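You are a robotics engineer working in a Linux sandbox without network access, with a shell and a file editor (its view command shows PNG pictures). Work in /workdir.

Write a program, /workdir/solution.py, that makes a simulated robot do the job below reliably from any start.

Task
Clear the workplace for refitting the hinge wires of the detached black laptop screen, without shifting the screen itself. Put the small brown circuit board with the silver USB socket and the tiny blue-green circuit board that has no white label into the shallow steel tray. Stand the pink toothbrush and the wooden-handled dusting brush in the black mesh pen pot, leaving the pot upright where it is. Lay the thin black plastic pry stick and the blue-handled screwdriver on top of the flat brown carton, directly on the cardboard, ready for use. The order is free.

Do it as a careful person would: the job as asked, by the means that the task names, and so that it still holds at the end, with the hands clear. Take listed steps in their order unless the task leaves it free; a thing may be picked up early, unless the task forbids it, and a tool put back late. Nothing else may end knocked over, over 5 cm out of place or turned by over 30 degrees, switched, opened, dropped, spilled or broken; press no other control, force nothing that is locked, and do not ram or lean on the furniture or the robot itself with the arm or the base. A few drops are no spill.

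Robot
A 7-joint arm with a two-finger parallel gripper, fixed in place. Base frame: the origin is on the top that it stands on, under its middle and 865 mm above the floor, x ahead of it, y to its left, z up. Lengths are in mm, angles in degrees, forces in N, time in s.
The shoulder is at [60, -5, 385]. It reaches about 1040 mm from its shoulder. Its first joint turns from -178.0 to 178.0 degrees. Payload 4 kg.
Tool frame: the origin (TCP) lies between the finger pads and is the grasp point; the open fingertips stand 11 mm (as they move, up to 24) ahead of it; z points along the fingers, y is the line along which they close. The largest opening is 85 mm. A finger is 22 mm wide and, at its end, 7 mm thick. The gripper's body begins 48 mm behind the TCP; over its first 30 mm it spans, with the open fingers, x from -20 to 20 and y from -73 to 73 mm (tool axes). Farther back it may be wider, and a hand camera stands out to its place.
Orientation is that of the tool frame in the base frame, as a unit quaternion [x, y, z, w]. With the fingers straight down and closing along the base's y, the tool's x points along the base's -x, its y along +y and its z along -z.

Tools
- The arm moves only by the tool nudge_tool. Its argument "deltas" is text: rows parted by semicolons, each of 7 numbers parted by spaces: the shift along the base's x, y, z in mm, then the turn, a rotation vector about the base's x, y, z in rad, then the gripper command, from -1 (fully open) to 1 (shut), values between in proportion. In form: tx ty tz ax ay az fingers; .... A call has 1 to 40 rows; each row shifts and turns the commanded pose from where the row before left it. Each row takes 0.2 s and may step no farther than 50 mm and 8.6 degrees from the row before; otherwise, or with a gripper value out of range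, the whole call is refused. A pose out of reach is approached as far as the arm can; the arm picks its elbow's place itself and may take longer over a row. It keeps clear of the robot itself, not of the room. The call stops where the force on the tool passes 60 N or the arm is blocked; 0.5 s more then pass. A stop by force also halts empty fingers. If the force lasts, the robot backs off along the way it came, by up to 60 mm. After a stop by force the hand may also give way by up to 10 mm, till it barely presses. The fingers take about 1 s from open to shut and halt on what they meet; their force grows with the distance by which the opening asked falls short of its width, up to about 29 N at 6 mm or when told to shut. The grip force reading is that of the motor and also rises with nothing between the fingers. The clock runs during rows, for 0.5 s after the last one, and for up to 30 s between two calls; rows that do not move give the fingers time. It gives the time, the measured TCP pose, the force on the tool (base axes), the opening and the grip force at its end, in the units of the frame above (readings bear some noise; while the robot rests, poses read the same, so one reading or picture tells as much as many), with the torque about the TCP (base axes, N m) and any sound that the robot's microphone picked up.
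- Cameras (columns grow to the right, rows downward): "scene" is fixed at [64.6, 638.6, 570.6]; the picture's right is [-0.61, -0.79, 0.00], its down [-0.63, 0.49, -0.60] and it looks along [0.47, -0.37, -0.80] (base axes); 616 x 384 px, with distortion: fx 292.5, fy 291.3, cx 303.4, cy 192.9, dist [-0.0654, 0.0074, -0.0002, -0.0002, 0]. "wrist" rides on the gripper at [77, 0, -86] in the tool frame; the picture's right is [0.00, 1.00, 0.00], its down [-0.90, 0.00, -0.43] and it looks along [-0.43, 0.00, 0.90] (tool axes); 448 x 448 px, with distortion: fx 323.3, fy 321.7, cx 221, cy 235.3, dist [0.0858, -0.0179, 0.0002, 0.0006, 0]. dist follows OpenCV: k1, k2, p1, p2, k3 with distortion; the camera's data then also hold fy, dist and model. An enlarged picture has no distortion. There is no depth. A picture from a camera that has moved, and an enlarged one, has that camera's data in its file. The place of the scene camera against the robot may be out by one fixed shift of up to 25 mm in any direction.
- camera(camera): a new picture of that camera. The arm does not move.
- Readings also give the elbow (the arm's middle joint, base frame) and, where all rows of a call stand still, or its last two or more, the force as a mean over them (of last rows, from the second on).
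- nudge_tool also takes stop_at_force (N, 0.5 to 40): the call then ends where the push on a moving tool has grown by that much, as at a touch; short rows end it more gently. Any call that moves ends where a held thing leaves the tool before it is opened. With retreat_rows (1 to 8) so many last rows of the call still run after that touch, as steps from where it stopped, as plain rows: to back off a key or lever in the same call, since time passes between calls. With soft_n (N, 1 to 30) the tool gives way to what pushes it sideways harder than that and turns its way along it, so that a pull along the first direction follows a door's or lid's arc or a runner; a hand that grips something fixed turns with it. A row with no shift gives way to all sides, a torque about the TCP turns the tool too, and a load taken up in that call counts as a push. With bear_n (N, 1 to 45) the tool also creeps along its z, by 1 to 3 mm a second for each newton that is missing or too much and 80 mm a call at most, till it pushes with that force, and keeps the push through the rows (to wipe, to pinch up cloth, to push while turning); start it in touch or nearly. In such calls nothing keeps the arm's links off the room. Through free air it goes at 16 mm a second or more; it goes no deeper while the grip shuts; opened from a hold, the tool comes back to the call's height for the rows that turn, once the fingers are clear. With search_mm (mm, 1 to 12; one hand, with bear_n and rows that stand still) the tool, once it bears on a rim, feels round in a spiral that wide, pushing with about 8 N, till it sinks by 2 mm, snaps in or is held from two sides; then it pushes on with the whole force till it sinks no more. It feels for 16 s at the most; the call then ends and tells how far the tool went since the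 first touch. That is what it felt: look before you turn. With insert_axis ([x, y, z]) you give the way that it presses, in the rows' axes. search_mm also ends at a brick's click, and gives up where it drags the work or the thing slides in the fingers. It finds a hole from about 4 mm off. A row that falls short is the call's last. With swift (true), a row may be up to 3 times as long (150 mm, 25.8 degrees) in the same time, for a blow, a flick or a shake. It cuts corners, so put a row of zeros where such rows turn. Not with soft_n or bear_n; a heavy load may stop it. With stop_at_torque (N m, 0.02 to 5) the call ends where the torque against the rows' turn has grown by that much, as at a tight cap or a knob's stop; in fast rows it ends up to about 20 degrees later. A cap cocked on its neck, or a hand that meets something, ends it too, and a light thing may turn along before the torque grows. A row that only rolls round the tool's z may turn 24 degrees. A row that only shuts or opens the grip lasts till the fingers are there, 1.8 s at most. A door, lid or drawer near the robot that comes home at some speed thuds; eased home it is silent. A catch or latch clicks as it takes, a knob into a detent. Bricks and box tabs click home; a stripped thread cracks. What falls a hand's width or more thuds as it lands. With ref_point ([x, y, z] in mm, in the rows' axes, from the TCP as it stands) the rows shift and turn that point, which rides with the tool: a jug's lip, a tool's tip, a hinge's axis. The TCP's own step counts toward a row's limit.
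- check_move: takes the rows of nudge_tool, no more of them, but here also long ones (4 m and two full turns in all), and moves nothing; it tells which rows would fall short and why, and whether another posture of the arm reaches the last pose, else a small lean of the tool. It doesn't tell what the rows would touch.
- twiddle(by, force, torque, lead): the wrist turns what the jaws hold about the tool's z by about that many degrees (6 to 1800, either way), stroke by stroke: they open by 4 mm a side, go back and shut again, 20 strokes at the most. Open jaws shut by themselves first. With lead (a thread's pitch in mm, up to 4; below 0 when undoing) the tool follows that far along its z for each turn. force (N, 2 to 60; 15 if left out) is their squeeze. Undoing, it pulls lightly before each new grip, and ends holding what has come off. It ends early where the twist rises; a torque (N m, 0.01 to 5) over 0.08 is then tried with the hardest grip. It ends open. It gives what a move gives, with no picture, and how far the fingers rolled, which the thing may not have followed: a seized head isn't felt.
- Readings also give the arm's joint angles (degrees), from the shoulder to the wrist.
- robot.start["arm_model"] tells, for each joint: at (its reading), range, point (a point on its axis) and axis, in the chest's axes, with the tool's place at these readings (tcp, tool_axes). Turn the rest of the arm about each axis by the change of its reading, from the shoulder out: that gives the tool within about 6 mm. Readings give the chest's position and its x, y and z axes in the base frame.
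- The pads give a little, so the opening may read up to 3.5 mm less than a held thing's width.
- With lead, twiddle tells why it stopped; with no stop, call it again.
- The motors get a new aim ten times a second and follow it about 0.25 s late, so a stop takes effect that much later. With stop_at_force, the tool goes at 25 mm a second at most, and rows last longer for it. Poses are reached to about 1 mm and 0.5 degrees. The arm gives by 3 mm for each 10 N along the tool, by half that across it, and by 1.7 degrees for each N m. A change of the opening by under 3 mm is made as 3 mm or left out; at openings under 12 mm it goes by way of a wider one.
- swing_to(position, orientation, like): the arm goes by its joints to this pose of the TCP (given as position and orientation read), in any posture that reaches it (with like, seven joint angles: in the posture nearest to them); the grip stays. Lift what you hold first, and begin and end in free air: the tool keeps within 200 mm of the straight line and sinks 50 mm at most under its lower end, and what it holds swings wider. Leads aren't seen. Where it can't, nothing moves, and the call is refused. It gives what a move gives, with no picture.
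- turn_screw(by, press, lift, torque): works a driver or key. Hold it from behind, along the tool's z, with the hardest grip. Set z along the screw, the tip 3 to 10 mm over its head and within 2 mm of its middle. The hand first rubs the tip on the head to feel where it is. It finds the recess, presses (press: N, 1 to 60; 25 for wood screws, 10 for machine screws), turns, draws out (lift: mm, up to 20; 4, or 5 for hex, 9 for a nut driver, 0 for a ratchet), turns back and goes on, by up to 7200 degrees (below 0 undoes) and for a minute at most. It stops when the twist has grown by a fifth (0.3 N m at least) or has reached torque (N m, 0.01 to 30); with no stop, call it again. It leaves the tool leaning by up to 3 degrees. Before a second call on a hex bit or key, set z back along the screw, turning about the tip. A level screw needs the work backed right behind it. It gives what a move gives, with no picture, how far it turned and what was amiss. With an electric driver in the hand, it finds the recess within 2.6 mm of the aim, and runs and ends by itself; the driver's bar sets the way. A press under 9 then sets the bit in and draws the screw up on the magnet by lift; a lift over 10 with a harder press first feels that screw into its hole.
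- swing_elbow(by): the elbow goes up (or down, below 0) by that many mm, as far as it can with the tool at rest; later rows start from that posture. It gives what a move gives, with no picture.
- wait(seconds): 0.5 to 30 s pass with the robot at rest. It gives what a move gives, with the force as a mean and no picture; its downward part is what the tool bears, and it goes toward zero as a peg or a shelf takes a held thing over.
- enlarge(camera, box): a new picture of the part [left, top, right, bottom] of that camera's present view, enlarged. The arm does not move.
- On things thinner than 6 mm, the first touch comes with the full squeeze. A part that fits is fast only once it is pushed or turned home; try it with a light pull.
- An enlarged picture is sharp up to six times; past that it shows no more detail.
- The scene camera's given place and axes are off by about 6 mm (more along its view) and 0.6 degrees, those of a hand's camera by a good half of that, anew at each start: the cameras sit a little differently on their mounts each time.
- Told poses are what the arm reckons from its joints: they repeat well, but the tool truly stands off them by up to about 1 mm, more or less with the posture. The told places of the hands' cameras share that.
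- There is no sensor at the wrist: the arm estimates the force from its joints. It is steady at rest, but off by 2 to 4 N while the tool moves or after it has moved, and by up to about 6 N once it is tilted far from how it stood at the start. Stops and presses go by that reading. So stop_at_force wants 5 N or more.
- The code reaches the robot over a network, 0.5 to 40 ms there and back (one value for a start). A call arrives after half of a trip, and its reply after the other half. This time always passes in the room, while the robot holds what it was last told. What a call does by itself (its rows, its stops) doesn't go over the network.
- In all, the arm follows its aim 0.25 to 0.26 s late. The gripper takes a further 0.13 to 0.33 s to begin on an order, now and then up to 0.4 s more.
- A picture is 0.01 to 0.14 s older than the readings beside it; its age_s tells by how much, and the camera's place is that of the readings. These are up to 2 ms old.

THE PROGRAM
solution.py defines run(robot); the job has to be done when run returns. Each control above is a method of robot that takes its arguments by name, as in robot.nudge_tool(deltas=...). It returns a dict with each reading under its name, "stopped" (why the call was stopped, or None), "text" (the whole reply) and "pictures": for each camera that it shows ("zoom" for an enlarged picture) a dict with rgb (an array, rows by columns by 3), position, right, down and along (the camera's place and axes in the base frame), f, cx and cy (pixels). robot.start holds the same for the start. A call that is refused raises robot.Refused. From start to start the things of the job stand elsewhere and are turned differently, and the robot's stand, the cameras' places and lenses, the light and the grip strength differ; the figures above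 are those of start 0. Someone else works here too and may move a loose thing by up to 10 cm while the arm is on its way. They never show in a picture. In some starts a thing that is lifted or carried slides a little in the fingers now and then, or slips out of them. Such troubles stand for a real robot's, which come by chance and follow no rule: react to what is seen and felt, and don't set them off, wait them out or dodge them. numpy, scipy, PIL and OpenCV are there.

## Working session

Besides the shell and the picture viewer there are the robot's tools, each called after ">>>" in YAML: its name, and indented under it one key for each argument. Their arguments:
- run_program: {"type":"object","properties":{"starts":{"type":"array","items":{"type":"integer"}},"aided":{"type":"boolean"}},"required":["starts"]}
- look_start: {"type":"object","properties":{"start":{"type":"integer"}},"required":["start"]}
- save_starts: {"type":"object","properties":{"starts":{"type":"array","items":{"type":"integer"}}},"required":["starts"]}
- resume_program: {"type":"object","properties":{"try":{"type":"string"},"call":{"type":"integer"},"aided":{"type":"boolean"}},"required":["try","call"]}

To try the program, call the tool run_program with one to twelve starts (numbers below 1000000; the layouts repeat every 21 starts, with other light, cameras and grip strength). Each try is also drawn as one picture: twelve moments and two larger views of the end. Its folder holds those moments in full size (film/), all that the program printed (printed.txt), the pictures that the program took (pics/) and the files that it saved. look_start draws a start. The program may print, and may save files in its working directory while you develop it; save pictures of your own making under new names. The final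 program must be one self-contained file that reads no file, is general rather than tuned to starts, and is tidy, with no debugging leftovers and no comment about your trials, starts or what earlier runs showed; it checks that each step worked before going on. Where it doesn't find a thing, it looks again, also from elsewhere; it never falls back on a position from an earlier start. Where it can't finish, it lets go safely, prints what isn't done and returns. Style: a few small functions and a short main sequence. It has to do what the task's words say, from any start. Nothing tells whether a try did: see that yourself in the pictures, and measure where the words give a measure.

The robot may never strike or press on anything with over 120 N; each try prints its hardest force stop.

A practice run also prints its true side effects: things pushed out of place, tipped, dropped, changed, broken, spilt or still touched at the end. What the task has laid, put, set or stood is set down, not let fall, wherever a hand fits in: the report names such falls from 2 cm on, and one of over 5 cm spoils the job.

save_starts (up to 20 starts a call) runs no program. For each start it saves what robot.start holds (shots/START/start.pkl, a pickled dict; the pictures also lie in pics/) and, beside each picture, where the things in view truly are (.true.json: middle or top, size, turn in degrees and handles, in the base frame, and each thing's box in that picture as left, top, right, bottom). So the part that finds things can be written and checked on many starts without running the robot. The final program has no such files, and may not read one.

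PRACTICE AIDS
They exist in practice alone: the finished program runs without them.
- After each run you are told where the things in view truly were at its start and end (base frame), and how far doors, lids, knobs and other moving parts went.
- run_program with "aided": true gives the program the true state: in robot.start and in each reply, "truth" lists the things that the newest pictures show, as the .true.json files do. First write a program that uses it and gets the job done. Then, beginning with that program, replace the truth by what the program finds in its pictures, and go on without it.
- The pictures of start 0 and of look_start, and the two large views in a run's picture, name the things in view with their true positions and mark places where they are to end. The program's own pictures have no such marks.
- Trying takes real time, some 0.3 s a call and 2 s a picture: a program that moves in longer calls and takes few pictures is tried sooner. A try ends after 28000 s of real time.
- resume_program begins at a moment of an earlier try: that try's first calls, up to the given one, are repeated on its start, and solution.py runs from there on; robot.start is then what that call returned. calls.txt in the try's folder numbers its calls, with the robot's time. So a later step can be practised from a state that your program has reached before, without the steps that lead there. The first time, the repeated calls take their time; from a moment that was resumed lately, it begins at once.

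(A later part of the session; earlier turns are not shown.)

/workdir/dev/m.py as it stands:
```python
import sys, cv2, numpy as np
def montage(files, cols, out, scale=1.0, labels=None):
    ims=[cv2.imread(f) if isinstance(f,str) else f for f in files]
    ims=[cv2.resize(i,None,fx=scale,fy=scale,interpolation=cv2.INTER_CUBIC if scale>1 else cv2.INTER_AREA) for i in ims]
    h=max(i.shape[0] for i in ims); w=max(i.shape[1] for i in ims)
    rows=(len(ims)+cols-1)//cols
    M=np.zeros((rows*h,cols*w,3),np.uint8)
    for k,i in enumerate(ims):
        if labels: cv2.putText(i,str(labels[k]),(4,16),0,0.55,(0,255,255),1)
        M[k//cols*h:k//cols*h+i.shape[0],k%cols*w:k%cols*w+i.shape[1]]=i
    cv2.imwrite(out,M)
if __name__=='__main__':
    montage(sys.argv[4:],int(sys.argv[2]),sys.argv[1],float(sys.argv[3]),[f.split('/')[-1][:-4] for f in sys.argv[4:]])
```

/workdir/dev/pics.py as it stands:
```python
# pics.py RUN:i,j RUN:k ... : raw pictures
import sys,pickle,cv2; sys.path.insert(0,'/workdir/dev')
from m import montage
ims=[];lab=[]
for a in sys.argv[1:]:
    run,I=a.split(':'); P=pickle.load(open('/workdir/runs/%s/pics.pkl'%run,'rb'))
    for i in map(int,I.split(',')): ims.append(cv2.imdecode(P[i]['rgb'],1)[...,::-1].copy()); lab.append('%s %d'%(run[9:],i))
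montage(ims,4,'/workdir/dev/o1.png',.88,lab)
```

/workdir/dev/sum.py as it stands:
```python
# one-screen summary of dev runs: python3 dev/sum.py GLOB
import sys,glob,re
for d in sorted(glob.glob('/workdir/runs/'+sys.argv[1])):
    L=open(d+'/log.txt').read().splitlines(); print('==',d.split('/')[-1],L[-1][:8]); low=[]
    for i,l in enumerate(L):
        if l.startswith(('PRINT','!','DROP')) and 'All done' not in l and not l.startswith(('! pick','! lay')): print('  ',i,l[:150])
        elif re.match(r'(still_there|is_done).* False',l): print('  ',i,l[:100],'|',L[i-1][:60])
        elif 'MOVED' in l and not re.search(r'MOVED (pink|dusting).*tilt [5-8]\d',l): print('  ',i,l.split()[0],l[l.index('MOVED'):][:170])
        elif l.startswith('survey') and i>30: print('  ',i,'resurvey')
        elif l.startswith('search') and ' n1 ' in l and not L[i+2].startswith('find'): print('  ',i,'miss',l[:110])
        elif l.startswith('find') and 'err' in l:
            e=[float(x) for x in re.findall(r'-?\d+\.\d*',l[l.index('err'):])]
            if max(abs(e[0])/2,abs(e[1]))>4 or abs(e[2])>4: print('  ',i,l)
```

>>> run_program:
  starts: [63,64,66,69,70,73,75,76,77,78]
  aided: true

```text
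start 63: the program ran to its end; ended at 322 s after 214 calls; force stops 0; side effects: none; picture: runs/024_start63/film.png
truly, at the start (base frame, mm): brown USB socket board middle [655.0, 418.0, -61.0], turned 3.0 degrees; screw tray top [223.0, 615.0, -121.0], turned -50.0 degrees; small green circuit board middle [366.0, 432.0, -69.0], turned 176.0 degrees; steel screw tray middle [223.0, 615.0, -118.0], turned -50.0 degrees; pink toothbrush middle [430.0, 323.0, -63.0], turned 89.0 degrees; pen pot middle [313.0, 797.0, -75.0], turned 0.0 degrees; dusting brush middle [477.0, 262.0, -64.0], turned 82.0 degrees; plastic pry stick middle [429.0, 625.0, -123.0], turned 91.0 degrees; flat carton middle [508.0, 348.0, -98.0], turned 0.0 degrees; small cross screwdriver middle [396.0, 622.0, -119.0], turned 94.0 degrees; foam can cap middle [307.0, 276.0, 157.0], turned 84.0 degrees; foam cleaner can middle [307.0, 276.0, 40.0], turned 84.0 degrees; steel bracket middle [307.0, 360.0, -69.0], turned 65.0 degrees; rubber bumper middle [378.0, 328.0, -69.0], turned -13.0 degrees; curved tweezers middle [492.0, 397.0, -69.0], turned -30.0 degrees; curved tweezers leg middle [491.0, 397.0, -66.0], turned to -0.0 degrees (shut 0.0, open 3.0)
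truly, at the end (base frame, mm): brown USB socket board middle [215.0, 630.0, -118.0], turned 69.0 degrees; screw tray top [223.0, 615.0, -121.0], turned -51.0 degrees; small green circuit board middle [236.0, 596.0, -119.0], turned -140.0 degrees; steel screw tray middle [223.0, 615.0, -118.0], turned -51.0 degrees; pink toothbrush middle [296.0, 819.0, -35.0], turned 76.0 degrees; pen pot middle [313.0, 797.0, -75.0], turned 0.0 degrees; dusting brush middle [319.0, 818.0, -36.0], turned 73.0 degrees; plastic pry stick middle [450.0, 456.0, -68.0], turned 0.0 degrees; flat carton middle [509.0, 349.0, -98.0], turned 0.0 degrees; foam can cap middle [307.0, 276.0, 157.0], turned 84.0 degrees; foam cleaner can middle [307.0, 276.0, 40.0], turned 84.0 degrees; wireless card middle [220.0, 710.0, -124.0], turned 6.0 degrees; spare memory module middle [270.0, 720.0, -124.0], turned 0.0 degrees; small star screwdriver middle [366.0, 627.0, -119.0], turned 88.0 degrees; steel bracket middle [307.0, 360.0, -69.0], turned 65.0 degrees
truly, parts that move: curved tweezers leg turns from 0 (shut) to 3 (open) degrees: -0 at the start, -0 to -0 on the way, -0 at the end; straight tweezers leg turns from 0 (shut) to 3 (open) degrees: -0 at the start, -0 to -0 on the way, -0 at the end; far hinge arm turns from 0 (shut) to 120 (open) degrees: 0 at the start, 0 to 0 on the way, 0 at the end; far hinge inner screw turns from 0 (shut) to 720 (open) degrees: 0 at the start, 0 to 0 on the way, 0 at the end; far hinge outer screw turns from 0 (shut) to 720 (open) degrees: 0 at the start, 0 to 0 on the way, 0 at the end
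[322] All done.

start 64: the program ran to its end; ended at 332 s after 213 calls; force stops 0; side effects: none; picture: runs/024_start64/film.png
truly, at the start (base frame, mm): brown USB socket board middle [648.0, 368.0, -61.0], turned -126.0 degrees; screw tray top [235.0, 594.0, -121.0], turned 153.0 degrees; small green circuit board middle [473.0, 469.0, -69.0], turned 25.0 degrees; steel screw tray middle [235.0, 594.0, -118.0], turned 153.0 degrees; pink toothbrush middle [430.0, 323.0, -63.0], turned 89.0 degrees; pen pot middle [313.0, 797.0, -75.0], turned 0.0 degrees; dusting brush middle [477.0, 262.0, -64.0], turned 82.0 degrees; plastic pry stick middle [439.0, 599.0, -123.0], turned 95.0 degrees; flat carton middle [508.0, 348.0, -98.0], turned 0.0 degrees; small cross screwdriver middle [396.0, 622.0, -119.0], turned 94.0 degrees; foam can cap middle [307.0, 276.0, 157.0], turned 84.0 degrees; foam cleaner can middle [307.0, 276.0, 40.0], turned 84.0 degrees; near hinge arm middle [748.0, 179.0, -61.0], turned to 0.0 degrees (shut 0.0, open 120.0); screen panel middle [652.0, 305.0, -66.0], turned 0.0 degrees; short curled black aerial wire middle [750.0, 240.0, -62.0]; detached screen housing middle [652.0, 305.0, -66.0], turned 0.0 degrees
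truly, at the end (base frame, mm): brown USB socket board middle [255.0, 587.0, -118.0], turned -117.0 degrees; screw tray top [235.0, 595.0, -121.0], turned 153.0 degrees; small green circuit board middle [214.0, 604.0, -119.0], turned -117.0 degrees; steel screw tray middle [235.0, 595.0, -118.0], turned 153.0 degrees; pink toothbrush middle [297.0, 819.0, -37.0], turned 70.0 degrees; pen pot middle [313.0, 797.0, -75.0], turned 0.0 degrees; dusting brush middle [321.0, 818.0, -36.0], turned 72.0 degrees; plastic pry stick middle [452.0, 457.0, -68.0], turned 0.0 degrees; flat carton middle [509.0, 349.0, -98.0], turned 0.0 degrees; small cross screwdriver middle [430.0, 371.0, -65.0], turned -30.0 degrees; foam cleaner can middle [307.0, 276.0, 40.0], turned 84.0 degrees; steel bracket middle [307.0, 360.0, -69.0], turned 65.0 degrees; small star screwdriver middle [367.0, 627.0, -119.0], turned 88.0 degrees
truly, parts that move: near hinge arm turns from 0 (shut) to 120 (open) degrees: 0 at the start, 0 to 0 on the way, 0 at the end; curved tweezers leg turns from 0 (shut) to 3 (open) degrees: -0 at the start, -0 to -0 on the way, -0 at the end; far hinge inner screw turns from 0 (shut) to 720 (open) degrees: 0 at the start, 0 to 0 on the way, 0 at the end; far hinge outer screw turns from 0 (shut) to 720 (open) degrees: 0 at the start, 0 to 0 on the way, 0 at the end; far hinge arm turns from 0 (shut) to 120 (open) degrees: 0 at the start, 0 to 0 on the way, 0 at the end; straight tweezers leg turns from 0 (shut) to 3 (open) degrees: -0 at the start, -0 to -0 on the way, -0 at the end
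[332] All done.

start 66: the program ran to its end; ended at 335 s after 217 calls; force stops 0; side effects: none; picture: runs/024_start66/film.png
truly, at the start (base frame, mm): brown USB socket board middle [660.0, -325.0, -61.0], turned -67.0 degrees; screw tray top [488.0, 249.0, -121.0], turned -80.0 degrees; small green circuit board middle [512.0, -7.0, -69.0], turned 170.0 degrees; steel screw tray middle [488.0, 249.0, -118.0], turned -80.0 degrees; pink toothbrush middle [532.0, -76.0, -63.0], turned 44.0 degrees; pen pot middle [785.0, 342.0, -75.0], turned -45.0 degrees; dusting brush middle [522.0, -152.0, -64.0], turned 37.0 degrees; plastic pry stick middle [745.0, 139.0, -123.0], turned 46.0 degrees; flat carton middle [606.0, -113.0, -98.0], turned -45.0 degrees; small cross screwdriver middle [617.0, 193.0, -119.0], turned 78.0 degrees; foam can cap middle [412.0, -22.0, 157.0], turned 39.0 degrees; screen panel middle [677.0, -245.0, -66.0], turned -45.0 degrees; detached screen housing middle [677.0, -245.0, -66.0], turned -45.0 degrees; curved tweezers leg middle [628.0, -66.0, -66.0], turned to -0.0 degrees (shut 0.0, open 3.0); foam cleaner can middle [412.0, -22.0, 40.0], turned 39.0 degrees; curved tweezers middle [629.0, -67.0, -69.0], turned -75.0 degrees
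truly, at the end (base frame, mm): brown USB socket board middle [486.0, 271.0, -118.0], turned 9.0 degrees; screw tray top [488.0, 249.0, -121.0], turned -81.0 degrees; small green circuit board middle [490.0, 228.0, -119.0], turned 9.0 degrees; steel screw tray middle [488.0, 249.0, -118.0], turned -81.0 degrees; pink toothbrush middle [792.0, 369.0, -36.0], turned 27.0 degrees; pen pot middle [785.0, 342.0, -75.0], turned -45.0 degrees; dusting brush middle [806.0, 350.0, -36.0], turned 23.0 degrees; plastic pry stick middle [648.0, -1.0, -68.0], turned -45.0 degrees; flat carton middle [606.0, -113.0, -98.0], turned -45.0 degrees; small cross screwdriver middle [571.0, -45.0, -65.0], turned -76.0 degrees; foam can cap middle [412.0, -22.0, 157.0], turned 39.0 degrees; foam cleaner can middle [412.0, -22.0, 40.0], turned 39.0 degrees; steel bracket middle [471.0, 38.0, -69.0], turned 20.0 degrees
truly, parts that move: curved tweezers leg turns from 0 (shut) to 3 (open) degrees: -0 at the start, -0 to -0 on the way, -0 at the end; near hinge arm turns from 0 (shut) to 120 (open) degrees: 0 at the start, 0 to 0 on the way, 0 at the end; near hinge inner screw turns from 0 (shut) to 720 (open) degrees: 0 at the start, 0 to 0 on the way, 0 at the end; near hinge outer screw turns from 0 (shut) to 720 (open) degrees: 0 at the start, 0 to 0 on the way, 0 at the end; straight tweezers leg turns from 0 (shut) to 3 (open) degrees: -0 at the start, -0 to -0 on the way, -0 at the end
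[335] All done.

start 69: the program ran to its end; ended at 324 s after 222 calls; force stops 0; side effects: none; picture: runs/024_start69/film.png
truly, at the start (base frame, mm): brown USB socket board middle [673.0, -316.0, -61.0], turned -83.0 degrees; screw tray top [645.0, 258.0, -121.0], turned 20.0 degrees; small green circuit board middle [737.0, -5.0, -69.0], turned -38.0 degrees; steel screw tray middle [645.0, 258.0, -118.0], turned 20.0 degrees; pink toothbrush middle [567.0, -40.0, -63.0], turned 44.0 degrees; pen pot middle [820.0, 378.0, -75.0], turned -45.0 degrees; dusting brush middle [557.0, -116.0, -64.0], turned 37.0 degrees; plastic pry stick middle [780.0, 174.0, -123.0], turned 46.0 degrees; flat carton middle [641.0, -78.0, -98.0], turned -45.0 degrees; small cross screwdriver middle [755.0, 196.0, -119.0], turned 49.0 degrees; foam can cap middle [447.0, 13.0, 157.0], turned 39.0 degrees; foam cleaner can middle [447.0, 13.0, 40.0], turned 39.0 degrees; steel bracket middle [507.0, 73.0, -69.0], turned 20.0 degrees; rubber bumper middle [534.0, 0.0, -69.0], turned -58.0 degrees; curved tweezers middle [664.0, -31.0, -69.0], turned -75.0 degrees; curved tweezers leg middle [663.0, -31.0, -66.0], turned to -0.0 degrees (shut 0.0, open 3.0)
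truly, at the end (base frame, mm): brown USB socket board middle [665.0, 269.0, -118.0], turned 20.0 degrees; screw tray top [645.0, 258.0, -121.0], turned 20.0 degrees; small green circuit board middle [623.0, 251.0, -119.0], turned -70.0 degrees; steel screw tray middle [645.0, 258.0, -118.0], turned 20.0 degrees; pink toothbrush middle [825.0, 406.0, -35.0], turned 27.0 degrees; pen pot middle [820.0, 378.0, -75.0], turned -45.0 degrees; dusting brush middle [839.0, 388.0, -36.0], turned 26.0 degrees; plastic pry stick middle [681.0, 37.0, -68.0], turned -45.0 degrees; flat carton middle [641.0, -78.0, -98.0], turned -45.0 degrees; small cross screwdriver middle [606.0, -6.0, -65.0], turned -75.0 degrees; foam can cap middle [447.0, 13.0, 157.0], turned 39.0 degrees; foam cleaner can middle [447.0, 13.0, 40.0], turned 39.0 degrees; steel bracket middle [506.0, 73.0, -69.0], turned 20.0 degrees; small star screwdriver middle [738.0, 220.0, -119.0], turned 43.0 degrees; wireless card middle [693.0, 382.0, -124.0], turned -39.0 degrees; spare memory module middle [735.0, 354.0, -124.0], turned -45.0 degrees
truly, parts that move: curved tweezers leg turns from 0 (shut) to 3 (open) degrees: -0 at the start, -0 to -0 on the way, -0 at the end; far hinge arm turns from 0 (shut) to 120 (open) degrees: 0 at the start, 0 to 0 on the way, 0 at the end; near hinge inner screw turns from 0 (shut) to 720 (open) degrees: 0 at the start, 0 to 0 on the way, 0 at the end; near hinge outer screw turns from 0 (shut) to 720 (open) degrees: 0 at the start, 0 to 0 on the way, 0 at the end; near hinge arm turns from 0 (shut) to 120 (open) degrees: 0 at the start, 0 to 0 on the way, 0 at the end; straight tweezers leg turns from 0 (shut) to 3 (open) degrees: -0 at the start, -0 to -0 on the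 way, -0 at the end
[324] All done.

start 70: the program ran to its end; ended at 774 s after 537 calls; force stops 1, the hardest at 60 N; side effects: none; picture: runs/024_start70/film.png
truly, at the start (base frame, mm): brown USB socket board middle [558.0, -270.0, -61.0], turned 140.0 degrees; screw tray top [531.0, 340.0, -121.0], turned -8.0 degrees; small green circuit board middle [686.0, 5.0, -69.0], turned -41.0 degrees; steel screw tray middle [531.0, 340.0, -118.0], turned -8.0 degrees; pink toothbrush middle [497.0, -40.0, -63.0], turned 44.0 degrees; pen pot middle [749.0, 377.0, -75.0], turned -45.0 degrees; dusting brush middle [487.0, -117.0, -64.0], turned 37.0 degrees; plastic pry stick middle [710.0, 174.0, -123.0], turned 46.0 degrees; flat carton middle [571.0, -78.0, -98.0], turned -45.0 degrees; small cross screwdriver middle [684.0, 196.0, -119.0], turned 49.0 degrees; foam can cap middle [377.0, 13.0, 157.0], turned 39.0 degrees; wireless card middle [622.0, 382.0, -124.0], turned -39.0 degrees; foam cleaner can middle [377.0, 13.0, 40.0], turned 39.0 degrees; steel bracket middle [436.0, 73.0, -69.0], turned 20.0 degrees; spare memory module middle [665.0, 354.0, -124.0], turned -45.0 degrees
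truly, at the end (base frame, mm): brown USB socket board middle [510.0, 343.0, -118.0], turned 172.0 degrees; screw tray top [532.0, 341.0, -121.0], turned -8.0 degrees; small green circuit board middle [549.0, 339.0, -119.0], turned 81.0 degrees; steel screw tray middle [532.0, 341.0, -118.0], turned -8.0 degrees; pink toothbrush middle [754.0, 406.0, -35.0], turned 28.0 degrees; pen pot middle [750.0, 378.0, -75.0], turned -45.0 degrees; dusting brush middle [769.0, 387.0, -36.0], turned 31.0 degrees; plastic pry stick middle [537.0, -25.0, -68.0], turned -75.0 degrees; flat carton middle [571.0, -78.0, -98.0], turned -45.0 degrees; small cross screwdriver middle [617.0, 33.0, -65.0], turned -45.0 degrees; foam can cap middle [377.0, 13.0, 157.0], turned 39.0 degrees; foam cleaner can middle [377.0, 13.0, 40.0], turned 39.0 degrees; steel bracket middle [436.0, 73.0, -69.0], turned 20.0 degrees; wireless card middle [622.0, 382.0, -124.0], turned -39.0 degrees
truly, parts that move: curved tweezers leg turns from 0 (shut) to 3 (open) degrees: -0 at the start, -0 to -0 on the way, -0 at the end; straight tweezers leg turns from 0 (shut) to 3 (open) degrees: -0 at the start, -0 to -0 on the way, -0 at the end; near hinge inner screw turns from 0 (shut) to 720 (open) degrees: 0 at the start, 0 to 0 on the way, 0 at the end; near hinge outer screw turns from 0 (shut) to 720 (open) degrees: 0 at the start, 0 to 0 on the way, 0 at the end; near hinge arm turns from 0 (shut) to 120 (open) degrees: 0 at the start, 0 to 0 on the way, 0 at the end; far hinge arm turns from 0 (shut) to 120 (open) degrees: 0 at the start, 0 to 0 on the way, 0 at the end
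[129] blue-green board: the blue-green board slipped out
[154] blue-green board: the blue-green board slipped out
[307] pry stick: the pry stick slipped out
[398] pry stick: the pry stick did not stay where it was seen
[465] pry stick: no pose is within reach and clear
[480] pry stick: no pose is within reach and clear
[604] screwdriver: something is under the fingers beside the screwdriver
[624] screwdriver: something is under the fingers beside the screwdriver
[774] All done.

start 73: the program ran to its end; ended at 346 s after 221 calls; force stops 0; side effects: none; picture: runs/024_start73/film.png
truly, at the start (base frame, mm): brown USB socket board middle [596.0, 425.0, -61.0], turned 105.0 degrees; screw tray top [165.0, 612.0, -121.0], turned -76.0 degrees; small green circuit board middle [322.0, 479.0, -69.0], turned -132.0 degrees; steel screw tray middle [165.0, 612.0, -118.0], turned -76.0 degrees; pink toothbrush middle [380.0, 373.0, -63.0], turned 89.0 degrees; pen pot middle [263.0, 847.0, -75.0], turned 0.0 degrees; dusting brush middle [427.0, 312.0, -64.0], turned 82.0 degrees; plastic pry stick middle [379.0, 675.0, -123.0], turned 91.0 degrees; flat carton middle [458.0, 398.0, -98.0], turned 0.0 degrees; small cross screwdriver middle [346.0, 672.0, -119.0], turned 94.0 degrees; foam can cap middle [257.0, 326.0, 157.0], turned 84.0 degrees; foam cleaner can middle [257.0, 326.0, 40.0], turned 84.0 degrees; near hinge arm middle [698.0, 229.0, -61.0], turned to 0.0 degrees (shut 0.0, open 120.0); screen panel middle [602.0, 355.0, -66.0], turned 0.0 degrees; detached screen housing middle [602.0, 355.0, -66.0], turned 0.0 degrees; long black aerial wire middle [724.0, 240.0, -75.0]
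truly, at the end (base frame, mm): brown USB socket board middle [157.0, 632.0, -118.0], turned 104.0 degrees; screw tray top [165.0, 612.0, -121.0], turned -76.0 degrees; small green circuit board middle [170.0, 590.0, -119.0], turned 15.0 degrees; steel screw tray middle [165.0, 612.0, -118.0], turned -76.0 degrees; pink toothbrush middle [244.0, 866.0, -36.0], turned 79.0 degrees; pen pot middle [263.0, 847.0, -75.0], turned 0.0 degrees; dusting brush middle [267.0, 869.0, -36.0], turned 77.0 degrees; plastic pry stick middle [392.0, 508.0, -68.0], turned 0.0 degrees; flat carton middle [459.0, 399.0, -98.0], turned 0.0 degrees; small cross screwdriver middle [383.0, 423.0, -65.0], turned -30.0 degrees; foam can cap middle [257.0, 326.0, 157.0], turned 84.0 degrees; foam cleaner can middle [257.0, 326.0, 40.0], turned 84.0 degrees; steel bracket middle [257.0, 410.0, -69.0], turned 65.0 degrees
truly, parts that move: near hinge arm turns from 0 (shut) to 120 (open) degrees: 0 at the start, 0 to 0 on the way, 0 at the end; curved tweezers leg turns from 0 (shut) to 3 (open) degrees: -0 at the start, -0 to -0 on the way, -0 at the end; far hinge inner screw turns from 0 (shut) to 720 (open) degrees: 0 at the start, 0 to 0 on the way, 0 at the end; far hinge outer screw turns from 0 (shut) to 720 (open) degrees: 0 at the start, 0 to 0 on the way, 0 at the end; far hinge arm turns from 0 (shut) to 120 (open) degrees: 0 at the start, 0 to 0 on the way, 0 at the end; straight tweezers leg turns from 0 (shut) to 3 (open) degrees: -0 at the start, -0 to -0 on the way, -0 at the end
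[346] All done.

start 75: the program ran to its end; ended at 333 s after 209 calls; force stops 0; side effects: none; picture: runs/024_start75/film.png
truly, at the start (base frame, mm): brown USB socket board middle [673.0, 292.0, -61.0], turned 133.0 degrees; screw tray top [209.0, 548.0, -121.0], turned -169.0 degrees; small green circuit board middle [358.0, 382.0, -69.0], turned 130.0 degrees; steel screw tray middle [209.0, 548.0, -118.0], turned -169.0 degrees; pink toothbrush middle [430.0, 323.0, -63.0], turned 89.0 degrees; pen pot middle [313.0, 797.0, -75.0], turned 0.0 degrees; dusting brush middle [477.0, 262.0, -64.0], turned 82.0 degrees; plastic pry stick middle [429.0, 625.0, -123.0], turned 91.0 degrees; flat carton middle [508.0, 348.0, -98.0], turned 0.0 degrees; small cross screwdriver middle [396.0, 622.0, -119.0], turned 94.0 degrees; foam can cap middle [307.0, 276.0, 157.0], turned 84.0 degrees; foam cleaner can middle [307.0, 276.0, 40.0], turned 84.0 degrees; steel bracket middle [307.0, 360.0, -69.0], turned 65.0 degrees; rubber bumper middle [378.0, 328.0, -69.0], turned -13.0 degrees; curved tweezers middle [492.0, 397.0, -69.0], turned -30.0 degrees; curved tweezers leg middle [491.0, 397.0, -66.0], turned to -0.0 degrees (shut 0.0, open 3.0)
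truly, at the end (base frame, mm): brown USB socket board middle [229.0, 557.0, -118.0], turned -80.0 degrees; screw tray top [209.0, 549.0, -121.0], turned -170.0 degrees; small green circuit board middle [189.0, 546.0, -119.0], turned 101.0 degrees; steel screw tray middle [209.0, 549.0, -118.0], turned -170.0 degrees; pink toothbrush middle [299.0, 821.0, -36.0], turned 75.0 degrees; pen pot middle [313.0, 798.0, -75.0], turned 0.0 degrees; dusting brush middle [323.0, 818.0, -36.0], turned 71.0 degrees; plastic pry stick middle [443.0, 459.0, -68.0], turned 0.0 degrees; flat carton middle [509.0, 349.0, -98.0], turned 0.0 degrees; small cross screwdriver middle [432.0, 376.0, -65.0], turned -30.0 degrees; foam can cap middle [307.0, 276.0, 157.0], turned 84.0 degrees; foam cleaner can middle [307.0, 276.0, 40.0], turned 84.0 degrees; steel bracket middle [307.0, 360.0, -69.0], turned 65.0 degrees
truly, parts that move: curved tweezers leg turns from 0 (shut) to 3 (open) degrees: -0 at the start, -0 to -0 on the way, -0 at the end; near hinge inner screw turns from 0 (shut) to 720 (open) degrees: 0 at the start, 0 to 0 on the way, 0 at the end; near hinge arm turns from 0 (shut) to 120 (open) degrees: 0 at the start, 0 to 0 on the way, 0 at the end; straight tweezers leg turns from 0 (shut) to 3 (open) degrees: -0 at the start, -0 to -0 on the way, -0 at the end
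[332] All done.

start 76: the program ran to its end; ended at 312 s after 211 calls; force stops 0; side effects: none; picture: runs/024_start76/film.png
truly, at the start (base frame, mm): brown USB socket board middle [704.0, -166.0, -61.0], turned -125.0 degrees; screw tray top [605.0, 270.0, -121.0], turned -27.0 degrees; small green circuit board middle [621.0, 120.0, -69.0], turned -68.0 degrees; steel screw tray middle [605.0, 270.0, -118.0], turned -27.0 degrees; pink toothbrush middle [567.0, -40.0, -63.0], turned 44.0 degrees; pen pot middle [820.0, 378.0, -75.0], turned -45.0 degrees; dusting brush middle [557.0, -116.0, -64.0], turned 37.0 degrees; plastic pry stick middle [780.0, 174.0, -123.0], turned 46.0 degrees; flat carton middle [641.0, -78.0, -98.0], turned -45.0 degrees; small cross screwdriver middle [755.0, 196.0, -119.0], turned 49.0 degrees; foam can cap middle [447.0, 13.0, 157.0], turned 39.0 degrees
truly, at the end (base frame, mm): brown USB socket board middle [625.0, 265.0, -118.0], turned -117.0 degrees; screw tray top [606.0, 271.0, -121.0], turned -27.0 degrees; small green circuit board middle [584.0, 282.0, -119.0], turned -118.0 degrees; steel screw tray middle [606.0, 271.0, -118.0], turned -27.0 degrees; pink toothbrush middle [825.0, 406.0, -35.0], turned 28.0 degrees; pen pot middle [820.0, 378.0, -75.0], turned -45.0 degrees; dusting brush middle [840.0, 387.0, -36.0], turned 28.0 degrees; plastic pry stick middle [681.0, 36.0, -68.0], turned -45.0 degrees; flat carton middle [641.0, -78.0, -98.0], turned -45.0 degrees; small cross screwdriver middle [603.0, -7.0, -65.0], turned -75.0 degrees; foam can cap middle [447.0, 13.0, 157.0], turned 39.0 degrees; foam cleaner can middle [447.0, 13.0, 40.0], turned 39.0 degrees; steel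 bracket middle [506.0, 73.0, -69.0], turned 20.0 degrees; small star screwdriver middle [738.0, 220.0, -119.0], turned 43.0 degrees
truly, parts that move: curved tweezers leg turns from 0 (shut) to 3 (open) degrees: -0 at the start, -0 to -0 on the way, -0 at the end; straight tweezers leg turns from 0 (shut) to 3 (open) degrees: -0 at the start, -0 to -0 on the way, -0 at the end; far hinge arm turns from 0 (shut) to 120 (open) degrees: 0 at the start, 0 to 0 on the way, 0 at the end
[312] All done.

start 77: the program ran to its end; ended at 352 s after 246 calls; force stops 0; side effects: none; picture: runs/024_start77/film.png
truly, at the start (base frame, mm): brown USB socket board middle [699.0, -203.0, -61.0], turned -175.0 degrees; screw tray top [573.0, 319.0, -121.0], turned -120.0 degrees; small green circuit board middle [688.0, -48.0, -69.0], turned -130.0 degrees; steel screw tray middle [573.0, 319.0, -118.0], turned -120.0 degrees; pink toothbrush middle [532.0, -76.0, -63.0], turned 44.0 degrees; pen pot middle [785.0, 342.0, -75.0], turned -45.0 degrees; dusting brush middle [522.0, -152.0, -64.0], turned 37.0 degrees; plastic pry stick middle [584.0, 172.0, -123.0], turned -46.0 degrees; flat carton middle [606.0, -113.0, -98.0], turned -45.0 degrees; small cross screwdriver middle [720.0, 161.0, -119.0], turned 49.0 degrees; foam can cap middle [412.0, -22.0, 157.0], turned 39.0 degrees; foam cleaner can middle [412.0, -22.0, 40.0], turned 39.0 degrees; screen panel middle [677.0, -245.0, -66.0], turned -45.0 degrees; detached screen housing middle [677.0, -245.0, -66.0], turned -45.0 degrees; rubber bumper middle [499.0, -35.0, -69.0], turned -58.0 degrees; curved tweezers leg middle [628.0, -66.0, -66.0], turned to -0.0 degrees (shut 0.0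, open 3.0)
truly, at the end (base frame, mm): brown USB socket board middle [565.0, 299.0, -118.0], turned -120.0 degrees; screw tray top [573.0, 319.0, -121.0], turned -120.0 degrees; small green circuit board middle [582.0, 334.0, -119.0], turned -30.0 degrees; steel screw tray middle [573.0, 319.0, -118.0], turned -120.0 degrees; pink toothbrush middle [792.0, 369.0, -36.0], turned 25.0 degrees; pen pot middle [784.0, 342.0, -75.0], turned -45.0 degrees; dusting brush middle [805.0, 350.0, -36.0], turned 23.0 degrees; plastic pry stick middle [566.0, 18.0, -68.0], turned 15.0 degrees; flat carton middle [606.0, -113.0, -98.0], turned -45.0 degrees; small cross screwdriver middle [533.0, -104.0, -65.0], turned -45.0 degrees; foam can cap middle [412.0, -22.0, 157.0], turned 39.0 degrees; foam cleaner can middle [412.0, -22.0, 40.0], turned 39.0 degrees; wireless card middle [657.0, 347.0, -124.0], turned -39.0 degrees; steel bracket middle [471.0, 38.0, -69.0], turned 20.0 degrees
truly, parts that move: curved tweezers leg turns from 0 (shut) to 3 (open) degrees: -0 at the start, -0 to -0 on the way, -0 at the end; straight tweezers leg turns from 0 (shut) to 3 (open) degrees: -0 at the start, -0 to -0 on the way, -0 at the end; far hinge arm turns from 0 (shut) to 120 (open) degrees: 0 at the start, 0 to 0 on the way, 0 at the end; far hinge inner screw turns from 0 (shut) to 720 (open) degrees: 0 at the start, 0 to 0 on the way, 0 at the end; far hinge outer screw turns from 0 (shut) to 720 (open) degrees: 0 at the start, 0 to 0 on the way, 0 at the end
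[352] All done.

start 78: the program ran to its end; ended at 319 s after 213 calls; force stops 0; side effects: none; picture: runs/024_start78/film.png
truly, at the start (base frame, mm): brown USB socket board middle [746.0, -137.0, -61.0], turned -104.0 degrees; screw tray top [643.0, 347.0, -121.0], turned 161.0 degrees; small green circuit board middle [718.0, 115.0, -69.0], turned 118.0 degrees; steel screw tray middle [643.0, 347.0, -118.0], turned 161.0 degrees; pink toothbrush middle [603.0, -5.0, -63.0], turned 44.0 degrees; pen pot middle [855.0, 413.0, -75.0], turned -45.0 degrees; dusting brush middle [593.0, -81.0, -64.0], turned 37.0 degrees; plastic pry stick middle [800.0, 210.0, -123.0], turned 28.0 degrees; flat carton middle [677.0, -42.0, -98.0], turned -45.0 degrees; small cross screwdriver middle [582.0, 297.0, -119.0], turned 130.0 degrees; foam can cap middle [483.0, 49.0, 157.0], turned 39.0 degrees; foam cleaner can middle [483.0, 49.0, 40.0], turned 39.0 degrees; steel bracket middle [542.0, 108.0, -69.0], turned 20.0 degrees; rubber bumper middle [569.0, 36.0, -69.0], turned -58.0 degrees
truly, at the end (base frame, mm): brown USB socket board middle [664.0, 343.0, -118.0], turned -109.0 degrees; screw tray top [644.0, 347.0, -121.0], turned 161.0 degrees; small green circuit board middle [622.0, 356.0, -119.0], turned 71.0 degrees; steel screw tray middle [644.0, 347.0, -118.0], turned 161.0 degrees; pink toothbrush middle [862.0, 440.0, -36.0], turned 27.0 degrees; pen pot middle [855.0, 413.0, -75.0], turned -45.0 degrees; dusting brush middle [876.0, 421.0, -36.0], turned 26.0 degrees; plastic pry stick middle [717.0, 72.0, -68.0], turned -45.0 degrees; flat carton middle [677.0, -42.0, -98.0], turned -45.0 degrees; small cross screwdriver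 middle [607.0, 29.0, -65.0], turned -135.0 degrees; foam can cap middle [483.0, 49.0, 157.0], turned 39.0 degrees; foam cleaner can middle [483.0, 49.0, 40.0], turned 39.0 degrees; steel bracket middle [542.0, 108.0, -69.0], turned 20.0 degrees; wireless card middle [728.0, 417.0, -124.0], turned -39.0 degrees; small star screwdriver middle [774.0, 255.0, -119.0], turned 43.0 degrees; spare memory module middle [771.0, 389.0, -124.0], turned -45.0 degrees
truly, parts that move: curved tweezers leg turns from 0 (shut) to 3 (open) degrees: -0 at the start, -0 to -0 on the way, -0 at the end; straight tweezers leg turns from 0 (shut) to 3 (open) degrees: -0 at the start, -0 to -0 on the way, -0 at the end
[319] All done.
```

```bash
cd /workdir; python3 dev/sum.py '024_start*' | cut -c1-220; grep -n "force\|blocked" runs/024_start70/log.txt | grep -v "push on" | head -20
```

```text
== 024_start63 cpu 52.6
== 024_start64 cpu 50.7
== 024_start66 cpu 38.9
== 024_start69 cpu 41.0
   97 115.5 MOVED small green circuit board [737.0, -5.0, -69.0]->[777.0, -34.0, -69.0] yaw -38.0->-35.0 tilt 0
   99 still_there blue-green board False err [-48.9   0.8] -2.3 | track 0.11 moved [-21.2  -5.3] -26.9 pic24
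   100 117.0 MOVED small green circuit board [777.0, -34.0, -69.0]->[806.0, -54.0, -69.0] yaw -35.0->-33.0 tilt 0
== 024_start70 cpu 76.5
   111 PRINT blue-green board: the blue-green board slipped out
   139 PRINT blue-green board: the blue-green board slipped out
   293 PRINT pry stick: the pry stick slipped out
   300 miss search  pry stick n1 pic54 0.72@[668, 151] 0.69@[659, 144]
   317 resurvey
   320 miss search  pry stick n1 pic66 0.62@[953, 191] 0.59@[981, 166]
   323 miss search  pry stick n1 pic67 0.61@[885, -17] 0.56@[885, -16]
   328 find pry stick 0.83 err [-4.5 -1.1] -179.9
   333 still_there pry stick False err [-4.5 -1.1] -179.9 | track 0.56 moved [ 7.5 -2.8] -2.1 pic69
   339 find pry stick 0.84 err [-4.7  0.7] 178.9
   344 still_there pry stick False err [-4.7  0.7] 178.9 | track 0.54 moved [7.3 0.1] -0.7 pic71
   350 find pry stick 0.82 err [-4.4  0.4] 178.9
   355 still_there pry stick False err [-4.4  0.4] 178.9 | track 0.54 moved [ 7.2 -0.5] -0.7 pic73
   361 find pry stick 0.84 err [-4.5  0.3] 179.2
   366 still_there pry stick False err [-4.5  0.3] 179.2 | track 0.53 moved [ 6.  -0.6] -1.0 pic75
   369 PRINT pry stick: the pry stick did not stay where it was seen
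   378 find pry stick 0.85 err [-4.8  0.3] 179.2
   383 still_there pry stick False err [-4.8  0.3] 179.2 | track 0.56 moved [ 5.4 -0.6] -1.0 pic78
   387 miss search  pry stick n1 pic79 0.81@[652, 140] 0.81@[656, 144]
   405 resurvey
   409 miss search  pry stick n1 pic91 0.61@[981, 166] 0.61@[952, 192]
   414 find pry stick 0.85 err [491.  185.7] -96.1
   415 ! plan_grip pry stick Trouble('no pose is within reach and clear')
   417 PRINT pry stick: no pose is within reach and clear
   425 find pry stick 0.85 err [490.  186.1] -95.8
   426 is_done pry stick False | find pry stick 0.85 err [490.  186.1] -95.8
   431 find pry stick 0.85 err [490.1 185.8] -95.8
   432 ! plan_grip pry stick Trouble('no pose is within reach and clear')
   434 PRINT pry stick: no pose is within reach and clear
   440 miss search  pry stick n1 pic96 0.83@[923, 598] 0.80@[916, 609]
   454 resurvey
   458 miss search  pry stick n1 pic108 0.61@[952, 192] 0.59@[981, 165]
   461 miss search  pry stick n1 pic109 0.62@[888, -12] 0.61@[885, -17]
   464 miss search  pry stick n1 pic110 0.63@[970, 77] 0.62@[963, 252]
   467 miss search  pry stick n1 pic111 0.67@[797, -31] 0.58@[806, -40]
   480 resurvey
   484 miss search  pry stick n1 pic123 0.58@[982, 164] 0.58@[961, 252]
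   487 miss search  pry stick n1 pic124 0.61@[885, -17] 0.57@[888, -13]
   490 miss search  pry stick n1 pic125 0.79@[653, 138] 0.77@[653, 139]
   493 miss search  pry stick n1 pic126 0.51@[56, 300] 0.50@[66, 126]
   499 find pry stick 0.84 err [487.7 186.3] -96.1
   500 is_done pry stick False | find pry stick 0.84 err [487.7 186.3] -96.1
   520 PRINT screwdriver: something is under the fingers beside the screwdriver
   543 PRINT screwdriver: something is under the fingers beside the screwdriver
   544 624.7 MOVED plastic pry stick [662.0, 143.0, -94.0]->[665.0, 140.0, -94.0] yaw 36.0->35.0 tilt 23
   562 641.3 MOVED plastic pry stick [666.0, 141.0, -95.0]->[679.0, 134.0, -122.0] yaw 35.0->12.0 tilt 176
   589 miss search  pry stick n1 pic142 0.86@[926, 600] 0.83@[920, 610]
   608 resurvey
   615 is_done pry stick False | find pry stick 0.84 err [-6.7  0.5] 0.6
   646 find pry stick 0.83 err [-1.9  0.8] 179.4
== 024_start73 cpu 48.3
   91 123.9 MOVED small green circuit board [322.0, 479.0, -69.0]->[308.0, 419.0, -69.0] yaw -132.0->-126.0 tilt 0
   93 still_there blue-green board False err [-56.6 -24.5] -6.2 | track 0.08 moved [-12.8   1.5] 13.1 pic23
== 024_start75 cpu 49.6
== 024_start76 cpu 40.4
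== 024_start77 cpu 43.1
   52 84.5 MOVED brown USB socket board [699.0, -203.0, -61.0]->[772.0, -188.0, -61.0] yaw -175.0->178.0 tilt 0
   54 still_there USB board False err [71.2 18.3] 7.0 | track 0.30 moved [ 1.3 15. ] -9.4 pic17
   58 miss search  USB board n1 pic18 0.69@[600, -110] 0.66@[773, -188]
   74 resurvey
== 024_start78 cpu 40.6
59:    83.7 [566, -268, -37, -39, 18, 0] w 29.6 0.2 q [-22, 66, 5, 97, -2, 0, -12] stopped in row 7: the force on the tool chan 
67:    94.6 [515, 348, -93, -9, 18, 0] w 13.7 22.4 q [58, 76, 22, 86, -29, 11, -35] stopped in row 8: the force on the tool chan  rel [-12, 5, 22] yaw 180 tilt 0
104:    123.5 [683, 2, -45, -130, 12, 0] w 39.3 0.1 q [10, 82, 18, 46, -11, 62, -130] stopped in row 8: the force on the tool chan 
135:    152.1 [673, 24, -45, -103, 12, 0] w 39.9 0.4 q [21, 80, 31, 59, -26, 51, -98] stopped in row 7: the force on the tool chan 
163:    177.4 [672, 22, -45, -95, 12, 0] w 39.9 0.2 q [10, 76, 4, 61, 11, 46, -112] stopped in row 7: the force on the tool chan 
170:    186.6 [556, 339, -95, -8, 12, 0] w 29.6 3.9 q [36, 76, -6, 76, 37, 24, -79] stopped in row 10: the force on the tool cha  rel [-10, 0, 22] yaw 90 tilt 1
206:    214.7 [526, -88, -52, 36, 6, 0] w 65.9 0.4 q [-24, 67, -16, 101, 46, 13, 10] stopped in row 7: the force on the tool chan 
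217:    232.7 [773, 392, 28, 29, 74, 0] w 46.4 22.1 q [38, 88, 17, 76, -4, -56, -17] stopped in row 5: the force on the tool chan  rel [-51, 1, 14] yaw -1 tilt 71
246:    255.2 [523, -17, -46, 44, 0, 0] w 29.2 0.0 q [-12, 66, -14, 100, 41, 20, 10] stopped in row 7: the force on the tool chan 
284:    300.0 [708, 173, -99, 46, 6, 0] w 19.5 0.0 q [6, 86, -20, 50, 24, 42, 21] stopped in row 7: the force on the tool chan 
518:    604.4 [680, 191, -91, 49, 6, 0] w 24.4 0.1 q [7, 82, -19, 58, 26, 38, 20] stopped in row 4: the force on the tool chan 
541:    623.6 [672, 180, -86, 48, 6, -1] w 24.4 0.1 q [8, 80, -16, 62, 22, 35, 21] stopped in row 3: the force on the tool chan 
563:    641.3 [657, 167, -100, 49, 5, 0] w 24.8 0.1 q [6, 81, -17, 65, 25, 33, 20] stopped in row 3: the force on the tool pass  MOVED plastic pry stick [666.0, 141.0, -95.0]->[679.0, 134.0, -122.0] yaw 35.0->12.0 tilt 176
571:    651.8 [589, 61, -44, -45, 6, 0] w 10.5 23.0 q [15, 67, 9, 90, -9, 21, -48] stopped in row 9: the force on the tool chan  rel [37, 0, 24] yaw -0 tilt 1
657:    733.1 [673, 133, -99, 12, 6, 0] w 19.9 0.1 q [14, 79, 5, 66, -9, 29, 6] stopped in row 7: the force on the tool chan 
665:    743.0 [536, -20, -44, -75, 6, 0] w 6.1 21.4 q [14, 66, 20, 100, -39, 19, -44] stopped in row 9: the force on the tool chan  rel [3, 0, 24] yaw 0 tilt 177
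```

```bash
cd /workdir && sed -n '100,112p;132,140p;280,300p;505,572p' runs/024_start70/log.txt | cut -c1-210; python3 dev/pics.py 024_start70:54,68,69,92,95,132,135,137
```

```text
    120.6 [683, 2, -32, -131, 12, 0] w 39.7 0.1 q [10, 80, 18, 47, -11, 63, -131]  
track 0.94 moved [0.5 0.2] 1.2 pic24
still_there blue-green board True err [-0.8  0.2] 0.8
    121.4 [681, 2, -33, -130, 12, 0] w 39.7 0.1 q [11, 80, 18, 48, -11, 62, -130]  
    123.5 [683, 2, -45, -130, 12, 0] w 39.3 0.1 q [10, 82, 18, 46, -11, 62, -130] stopped in row 8: the force on the tool chan 
feel True 9.6 above end
    124.8 [683, 2, -45, -130, 12, 0] w 29.2 5.8 q [10, 82, 18, 46, -11, 62, -130]  
    125.9 [682, 2, -32, -130, 12, 0] w 29.2 5.3 q [11, 80, 18, 48, -11, 62, -130]   rel [-9, 1, 23] yaw 89 tilt 0
    126.8 [682, 2, -6, -130, 12, 0] w 29.2 5.6 q [11, 78, 19, 49, -11, 64, -130]   rel [-10, 0, 23] yaw 89 tilt 0
pick blue-green board 
    128.6 [661, 61, -6, -109, 12, 0] w 26.0 0.0 q [18, 73, 16, 60, -6, 54, -117] stopped in row 4: the held thing left the to  rel [13, -22, 67] yaw 96 tilt 0
! lay  Trouble('the blue-green board slipped out')
PRINT blue-green board: the blue-green board slipped out
track 0.94 moved [-0.4  0.2] 0.0 pic28
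still_there blue-green board True err [-0.3  0.8] 0.5
    150.1 [672, 25, -33, -103, 12, 0] w 39.7 0.0 q [21, 78, 32, 59, -26, 53, -98]  
    152.1 [673, 24, -45, -103, 12, 0] w 39.9 0.4 q [21, 80, 31, 59, -26, 51, -98] stopped in row 7: the force on the tool chan 
feel True 9.7 above end
    153.2 [672, 25, -44, -103, 12, 0] w 28.3 2.3 q [21, 79, 31, 60, -26, 51, -98]  
    154.1 [672, 25, -34, -103, 12, 0] w 26.9 0.0 q [21, 78, 32, 60, -26, 52, -98] stopped in row 3: the held thing left the to  rel [-9, 0, 33] yaw 97 tilt 0
! pick blue-green board Trouble('the blue-green board slipped out')
PRINT blue-green board: the blue-green board slipped out
    297.3 [710, 172, -85, 46, 6, 0] w 19.5 0.0 q [6, 84, -20, 50, 24, 43, 22]  
track 0.92 moved [-0.6  0.2] 0.0 pic52
still_there pry stick True err [0.5 0.2] 0.0
    298.1 [708, 173, -87, 46, 6, 0] w 19.5 0.0 q [6, 84, -20, 51, 24, 43, 21]  
    300.0 [708, 173, -99, 46, 6, 0] w 19.5 0.0 q [6, 86, -20, 50, 24, 42, 21] stopped in row 7: the force on the tool chan 
feel True 9.7 above end
    300.7 [708, 173, -98, 46, 6, 0] w 19.5 0.0 q [6, 86, -20, 50, 24, 42, 21]  
    302.0 [708, 173, -98, 46, 6, 0] w 6.1 21.7 q [6, 86, -20, 50, 24, 42, 21]  
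    303.1 [709, 172, -85, 46, 6, 0] w 6.1 20.9 q [6, 84, -20, 51, 24, 42, 21]   rel [0, 0, 24] yaw -0 tilt 0
    304.1 [708, 173, -60, 46, 6, 0] w 6.1 20.5 q [6, 81, -20, 53, 24, 44, 21]   rel [0, 0, 25] yaw -0 tilt 0
pick pry stick 
    305.2 [708, 173, -60, 46, 6, 0] w 5.7 21.3 q [7, 81, -16, 53, 17, 43, 24]   rel [-1, 0, 25] yaw -0 tilt 0
    307.1 [576, 83, -14, 24, 6, 0] w 0.0 18.3 q [4, 62, -6, 96, 13, 17, 6] stopped in row 7: the held thing left the to  rel [94, -23, 91] yaw 15 tilt 22
! lay  Trouble('the pry stick slipped out')
PRINT pry stick: the pry stick slipped out
    308.4 [575, 83, -14, 25, 6, 0] w 12.0 0.0 q [4, 62, -6, 96, 13, 16, 5]  
    309.9 [569, 80, 71, 24, 6, 0] w 12.0 0.1 q [2, 51, -8, 99, 12, 24, 6]  
free_hand  
    311.7 [569, 80, 71, 24, 6, 0] w 85.3 0.0 q [2, 51, -8, 99, 12, 24, 6]  
    314.0 [542, -72, 298, -8, 26, 0] w 85.3 0.1 q [-13, 17, -5, 115, 3, 22, -2]  
    316.6 [543, 77, 98, 10, 25, 0] w 85.3 0.0 q [10, 44, 1, 124, 5, -14, -5]  
    596.6 [656, 188, 42, 18, 25, 0] w 84.8 0.0 q [17, 58, 0, 96, 10, 0, -10]  
search  screwdriver n1 pic129 0.85@[686, 196] 0.84@[686, 196]
track 0.85 moved [-1.1  0.2] -0.5 pic129
find screwdriver 0.85 err [ 1.1 -1.4] -0.5
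plan_grip screwdriver (-5.0, 0.0, 0.0, 25.0, 0.0, 10.5, 3.25, 6.0, 0.0)
    598.6 [656, 187, 43, 17, 25, 0] w 24.4 0.0 q [17, 58, 0, 97, 10, 0, -9]  
    601.2 [681, 190, -65, 49, 6, 0] w 24.4 0.1 q [7, 80, -20, 60, 25, 39, 20]  
track 0.77 moved [-0.4  0.5] 0.0 pic130
still_there screwdriver True err [ 0.7 -0.9] -0.5
    602.2 [680, 190, -87, 49, 6, 0] w 24.4 0.0 q [7, 82, -19, 58, 26, 38, 19]  
track 0.77 moved [-0.1  0.6] 0.5 pic131
still_there screwdriver True err [ 0.6 -0.3] -0.1
    603.0 [680, 191, -87, 49, 6, 0] w 24.4 0.0 q [7, 82, -20, 58, 26, 38, 20]  
    604.4 [680, 191, -91, 49, 6, 0] w 24.4 0.1 q [7, 82, -19, 58, 26, 38, 20] stopped in row 4: the force on the tool chan 
feel True 18.5 above end
! pick screwdriver Trouble('something is under the fingers beside the screwdriver')
PRINT screwdriver: something is under the fingers beside the screwdriver
    605.5 [679, 191, -91, 49, 6, 0] w 36.3 0.1 q [7, 82, -20, 58, 26, 38, 20]  
    607.2 [675, 186, -7, 49, 6, 0] w 36.3 0.0 q [6, 72, -20, 65, 24, 41, 20]  
free_hand  
    608.9 [675, 186, -6, 49, 6, 0] w 85.3 0.0 q [6, 72, -20, 65, 24, 41, 20]  
    610.0 [675, 186, -6, 49, 6, 0] w 85.3 0.1 q [8, 72, -16, 65, 17, 40, 24]  
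    613.2 [542, -73, 298, -8, 25, 0] w 85.3 0.1 q [-12, 17, -4, 115, 3, 23, -2]  
    616.4 [654, 188, 43, 18, 25, 0] w 85.3 0.0 q [17, 58, 0, 97, 8, -1, -7]  
search  screwdriver n1 pic133 0.89@[686, 196] 0.88@[686, 196]
track 0.87 moved [ 0.5 -1.1] -0.5 pic133
find screwdriver 0.89 err [ 0.9 -1.4] -0.3
plan_grip screwdriver (-18.0, 0.0, 0.0, 25.0, 0.0, 10.5, 0.0, 6.0, 0.0)
    618.3 [654, 187, 44, 18, 26, 0] w 24.4 0.1 q [17, 58, 0, 97, 8, -1, -7]  
    620.9 [673, 181, -65, 49, 6, 0] w 24.4 0.1 q [7, 78, -17, 63, 22, 37, 22]  
track 0.74 moved [ 0.5 -0.3] 0.0 pic134
still_there screwdriver True err [ 1.4 -1.7] -0.3
    621.7 [673, 181, -85, 49, 6, 0] w 24.4 0.0 q [8, 80, -16, 61, 22, 36, 22]  
track 0.73 moved [-0.5  0.4] -0.5 pic135
still_there screwdriver True err [ 0.9 -1.2] -0.8
    622.5 [672, 181, -86, 48, 6, 0] w 24.8 0.2 q [8, 80, -16, 62, 22, 35, 21]  
    623.6 [672, 180, -86, 48, 6, -1] w 24.4 0.1 q [8, 80, -16, 62, 22, 35, 21] stopped in row 3: the force on the tool chan 
feel True 23.9 above end
! pick screwdriver Trouble('something is under the fingers beside the screwdriver')
PRINT screwdriver: something is under the fingers beside the screwdriver
    624.7 [672, 180, -86, 48, 6, 0] w 36.3 0.1 q [8, 80, -16, 62, 21, 36, 21]   MOVED plastic pry stick [662.0, 143.0, -94.0]->[665.0, 140.0, -94.0] yaw 36.0->35.0 tilt 23
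    626.2 [667, 175, -1, 48, 6, 0] w 36.3 0.1 q [6, 70, -17, 68, 20, 39, 21]  
free_hand  
    627.7 [667, 175, -1, 48, 6, 0] w 85.3 0.0 q [6, 70, -17, 68, 20, 39, 21]  
    630.9 [541, -72, 298, -8, 26, 0] w 85.3 0.0 q [-15, 17, -8, 116, 5, 22, -3]  
    634.0 [656, 186, 43, 17, 25, 0] w 85.3 0.0 q [17, 58, 0, 97, 11, 0, -10]  
search  screwdriver n1 pic137 0.88@[686, 196] 0.87@[686, 196]
track 0.89 moved [ 0.3 -0.5] 0.5 pic137
find screwdriver 0.89 err [ 1.2 -1.7] -0.3
plan_grip screwdriver (-32.0, 0.0, 0.0, 25.0, 0.0, 10.5, 3.5, 6.0, 0.0)
    636.0 [656, 185, 42, 17, 25, 0] w 24.8 0.2 q [17, 58, 0, 97, 11, 0, -10]  
    638.5 [663, 170, -65, 49, 6, 0] w 24.8 0.0 q [5, 77, -18, 66, 25, 35, 20]  
track 0.74 moved [-3.  -0.2] 0.0 pic138
still_there screwdriver True err [-1.9 -1.9] -0.3
    639.4 [663, 170, -80, 48, 6, 0] w 24.8 0.1 q [6, 79, -18, 66, 25, 34, 20]  
track 0.74 moved [3.1 0.5] 0.0 pic139
still_there screwdriver True err [ 1.3 -1.4] -0.3
    640.2 [664, 171, -82, 49, 6, -1] w 24.4 0.1 q [6, 79, -18, 66, 25, 33, 20]  
    641.3 [657, 167, -100, 49, 5, 0] w 24.8 0.1 q [6, 81, -17, 65, 25, 33, 20] stopped in row 3: the force on the tool pass  MOVED plastic pry stick [666.0, 141.0, -95.0]->[679.0, 134.0, -122.0] yaw 35.0->12.0 
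feel True 9.6 above end
    642.0 [657, 167, -99, 49, 5, 0] w 24.8 0.0 q [6, 81, -17, 65, 25, 33, 20]  
    643.4 [657, 167, -99, 49, 5, 0] w 10.5 22.7 q [6, 81, -17, 65, 25, 33, 20]  
    644.8 [664, 170, -84, 49, 6, 0] w 10.5 22.8 q [6, 79, -18, 65, 25, 34, 20]   rel [38, -1, 25] yaw 0 tilt 1
    645.9 [662, 170, -61, 48, 6, 0] w 10.5 22.9 q [5, 77, -18, 67, 24, 35, 20]   rel [38, 0, 24] yaw -0 tilt 1
pick screwdriver 
    649.5 [590, 61, -25, -45, 6, 0] w 10.5 22.6 q [15, 65, 9, 90, -9, 23, -48]   rel [37, 0, 24] yaw -0 tilt 0
    651.8 [589, 61, -44, -45, 6, 0] w 10.5 23.0 q [15, 67, 9, 90, -9, 21, -48] stopped in row 9: the force on the tool chan  rel [37, 0, 24] yaw -0 tilt 1
feel True 10.2 above end
```

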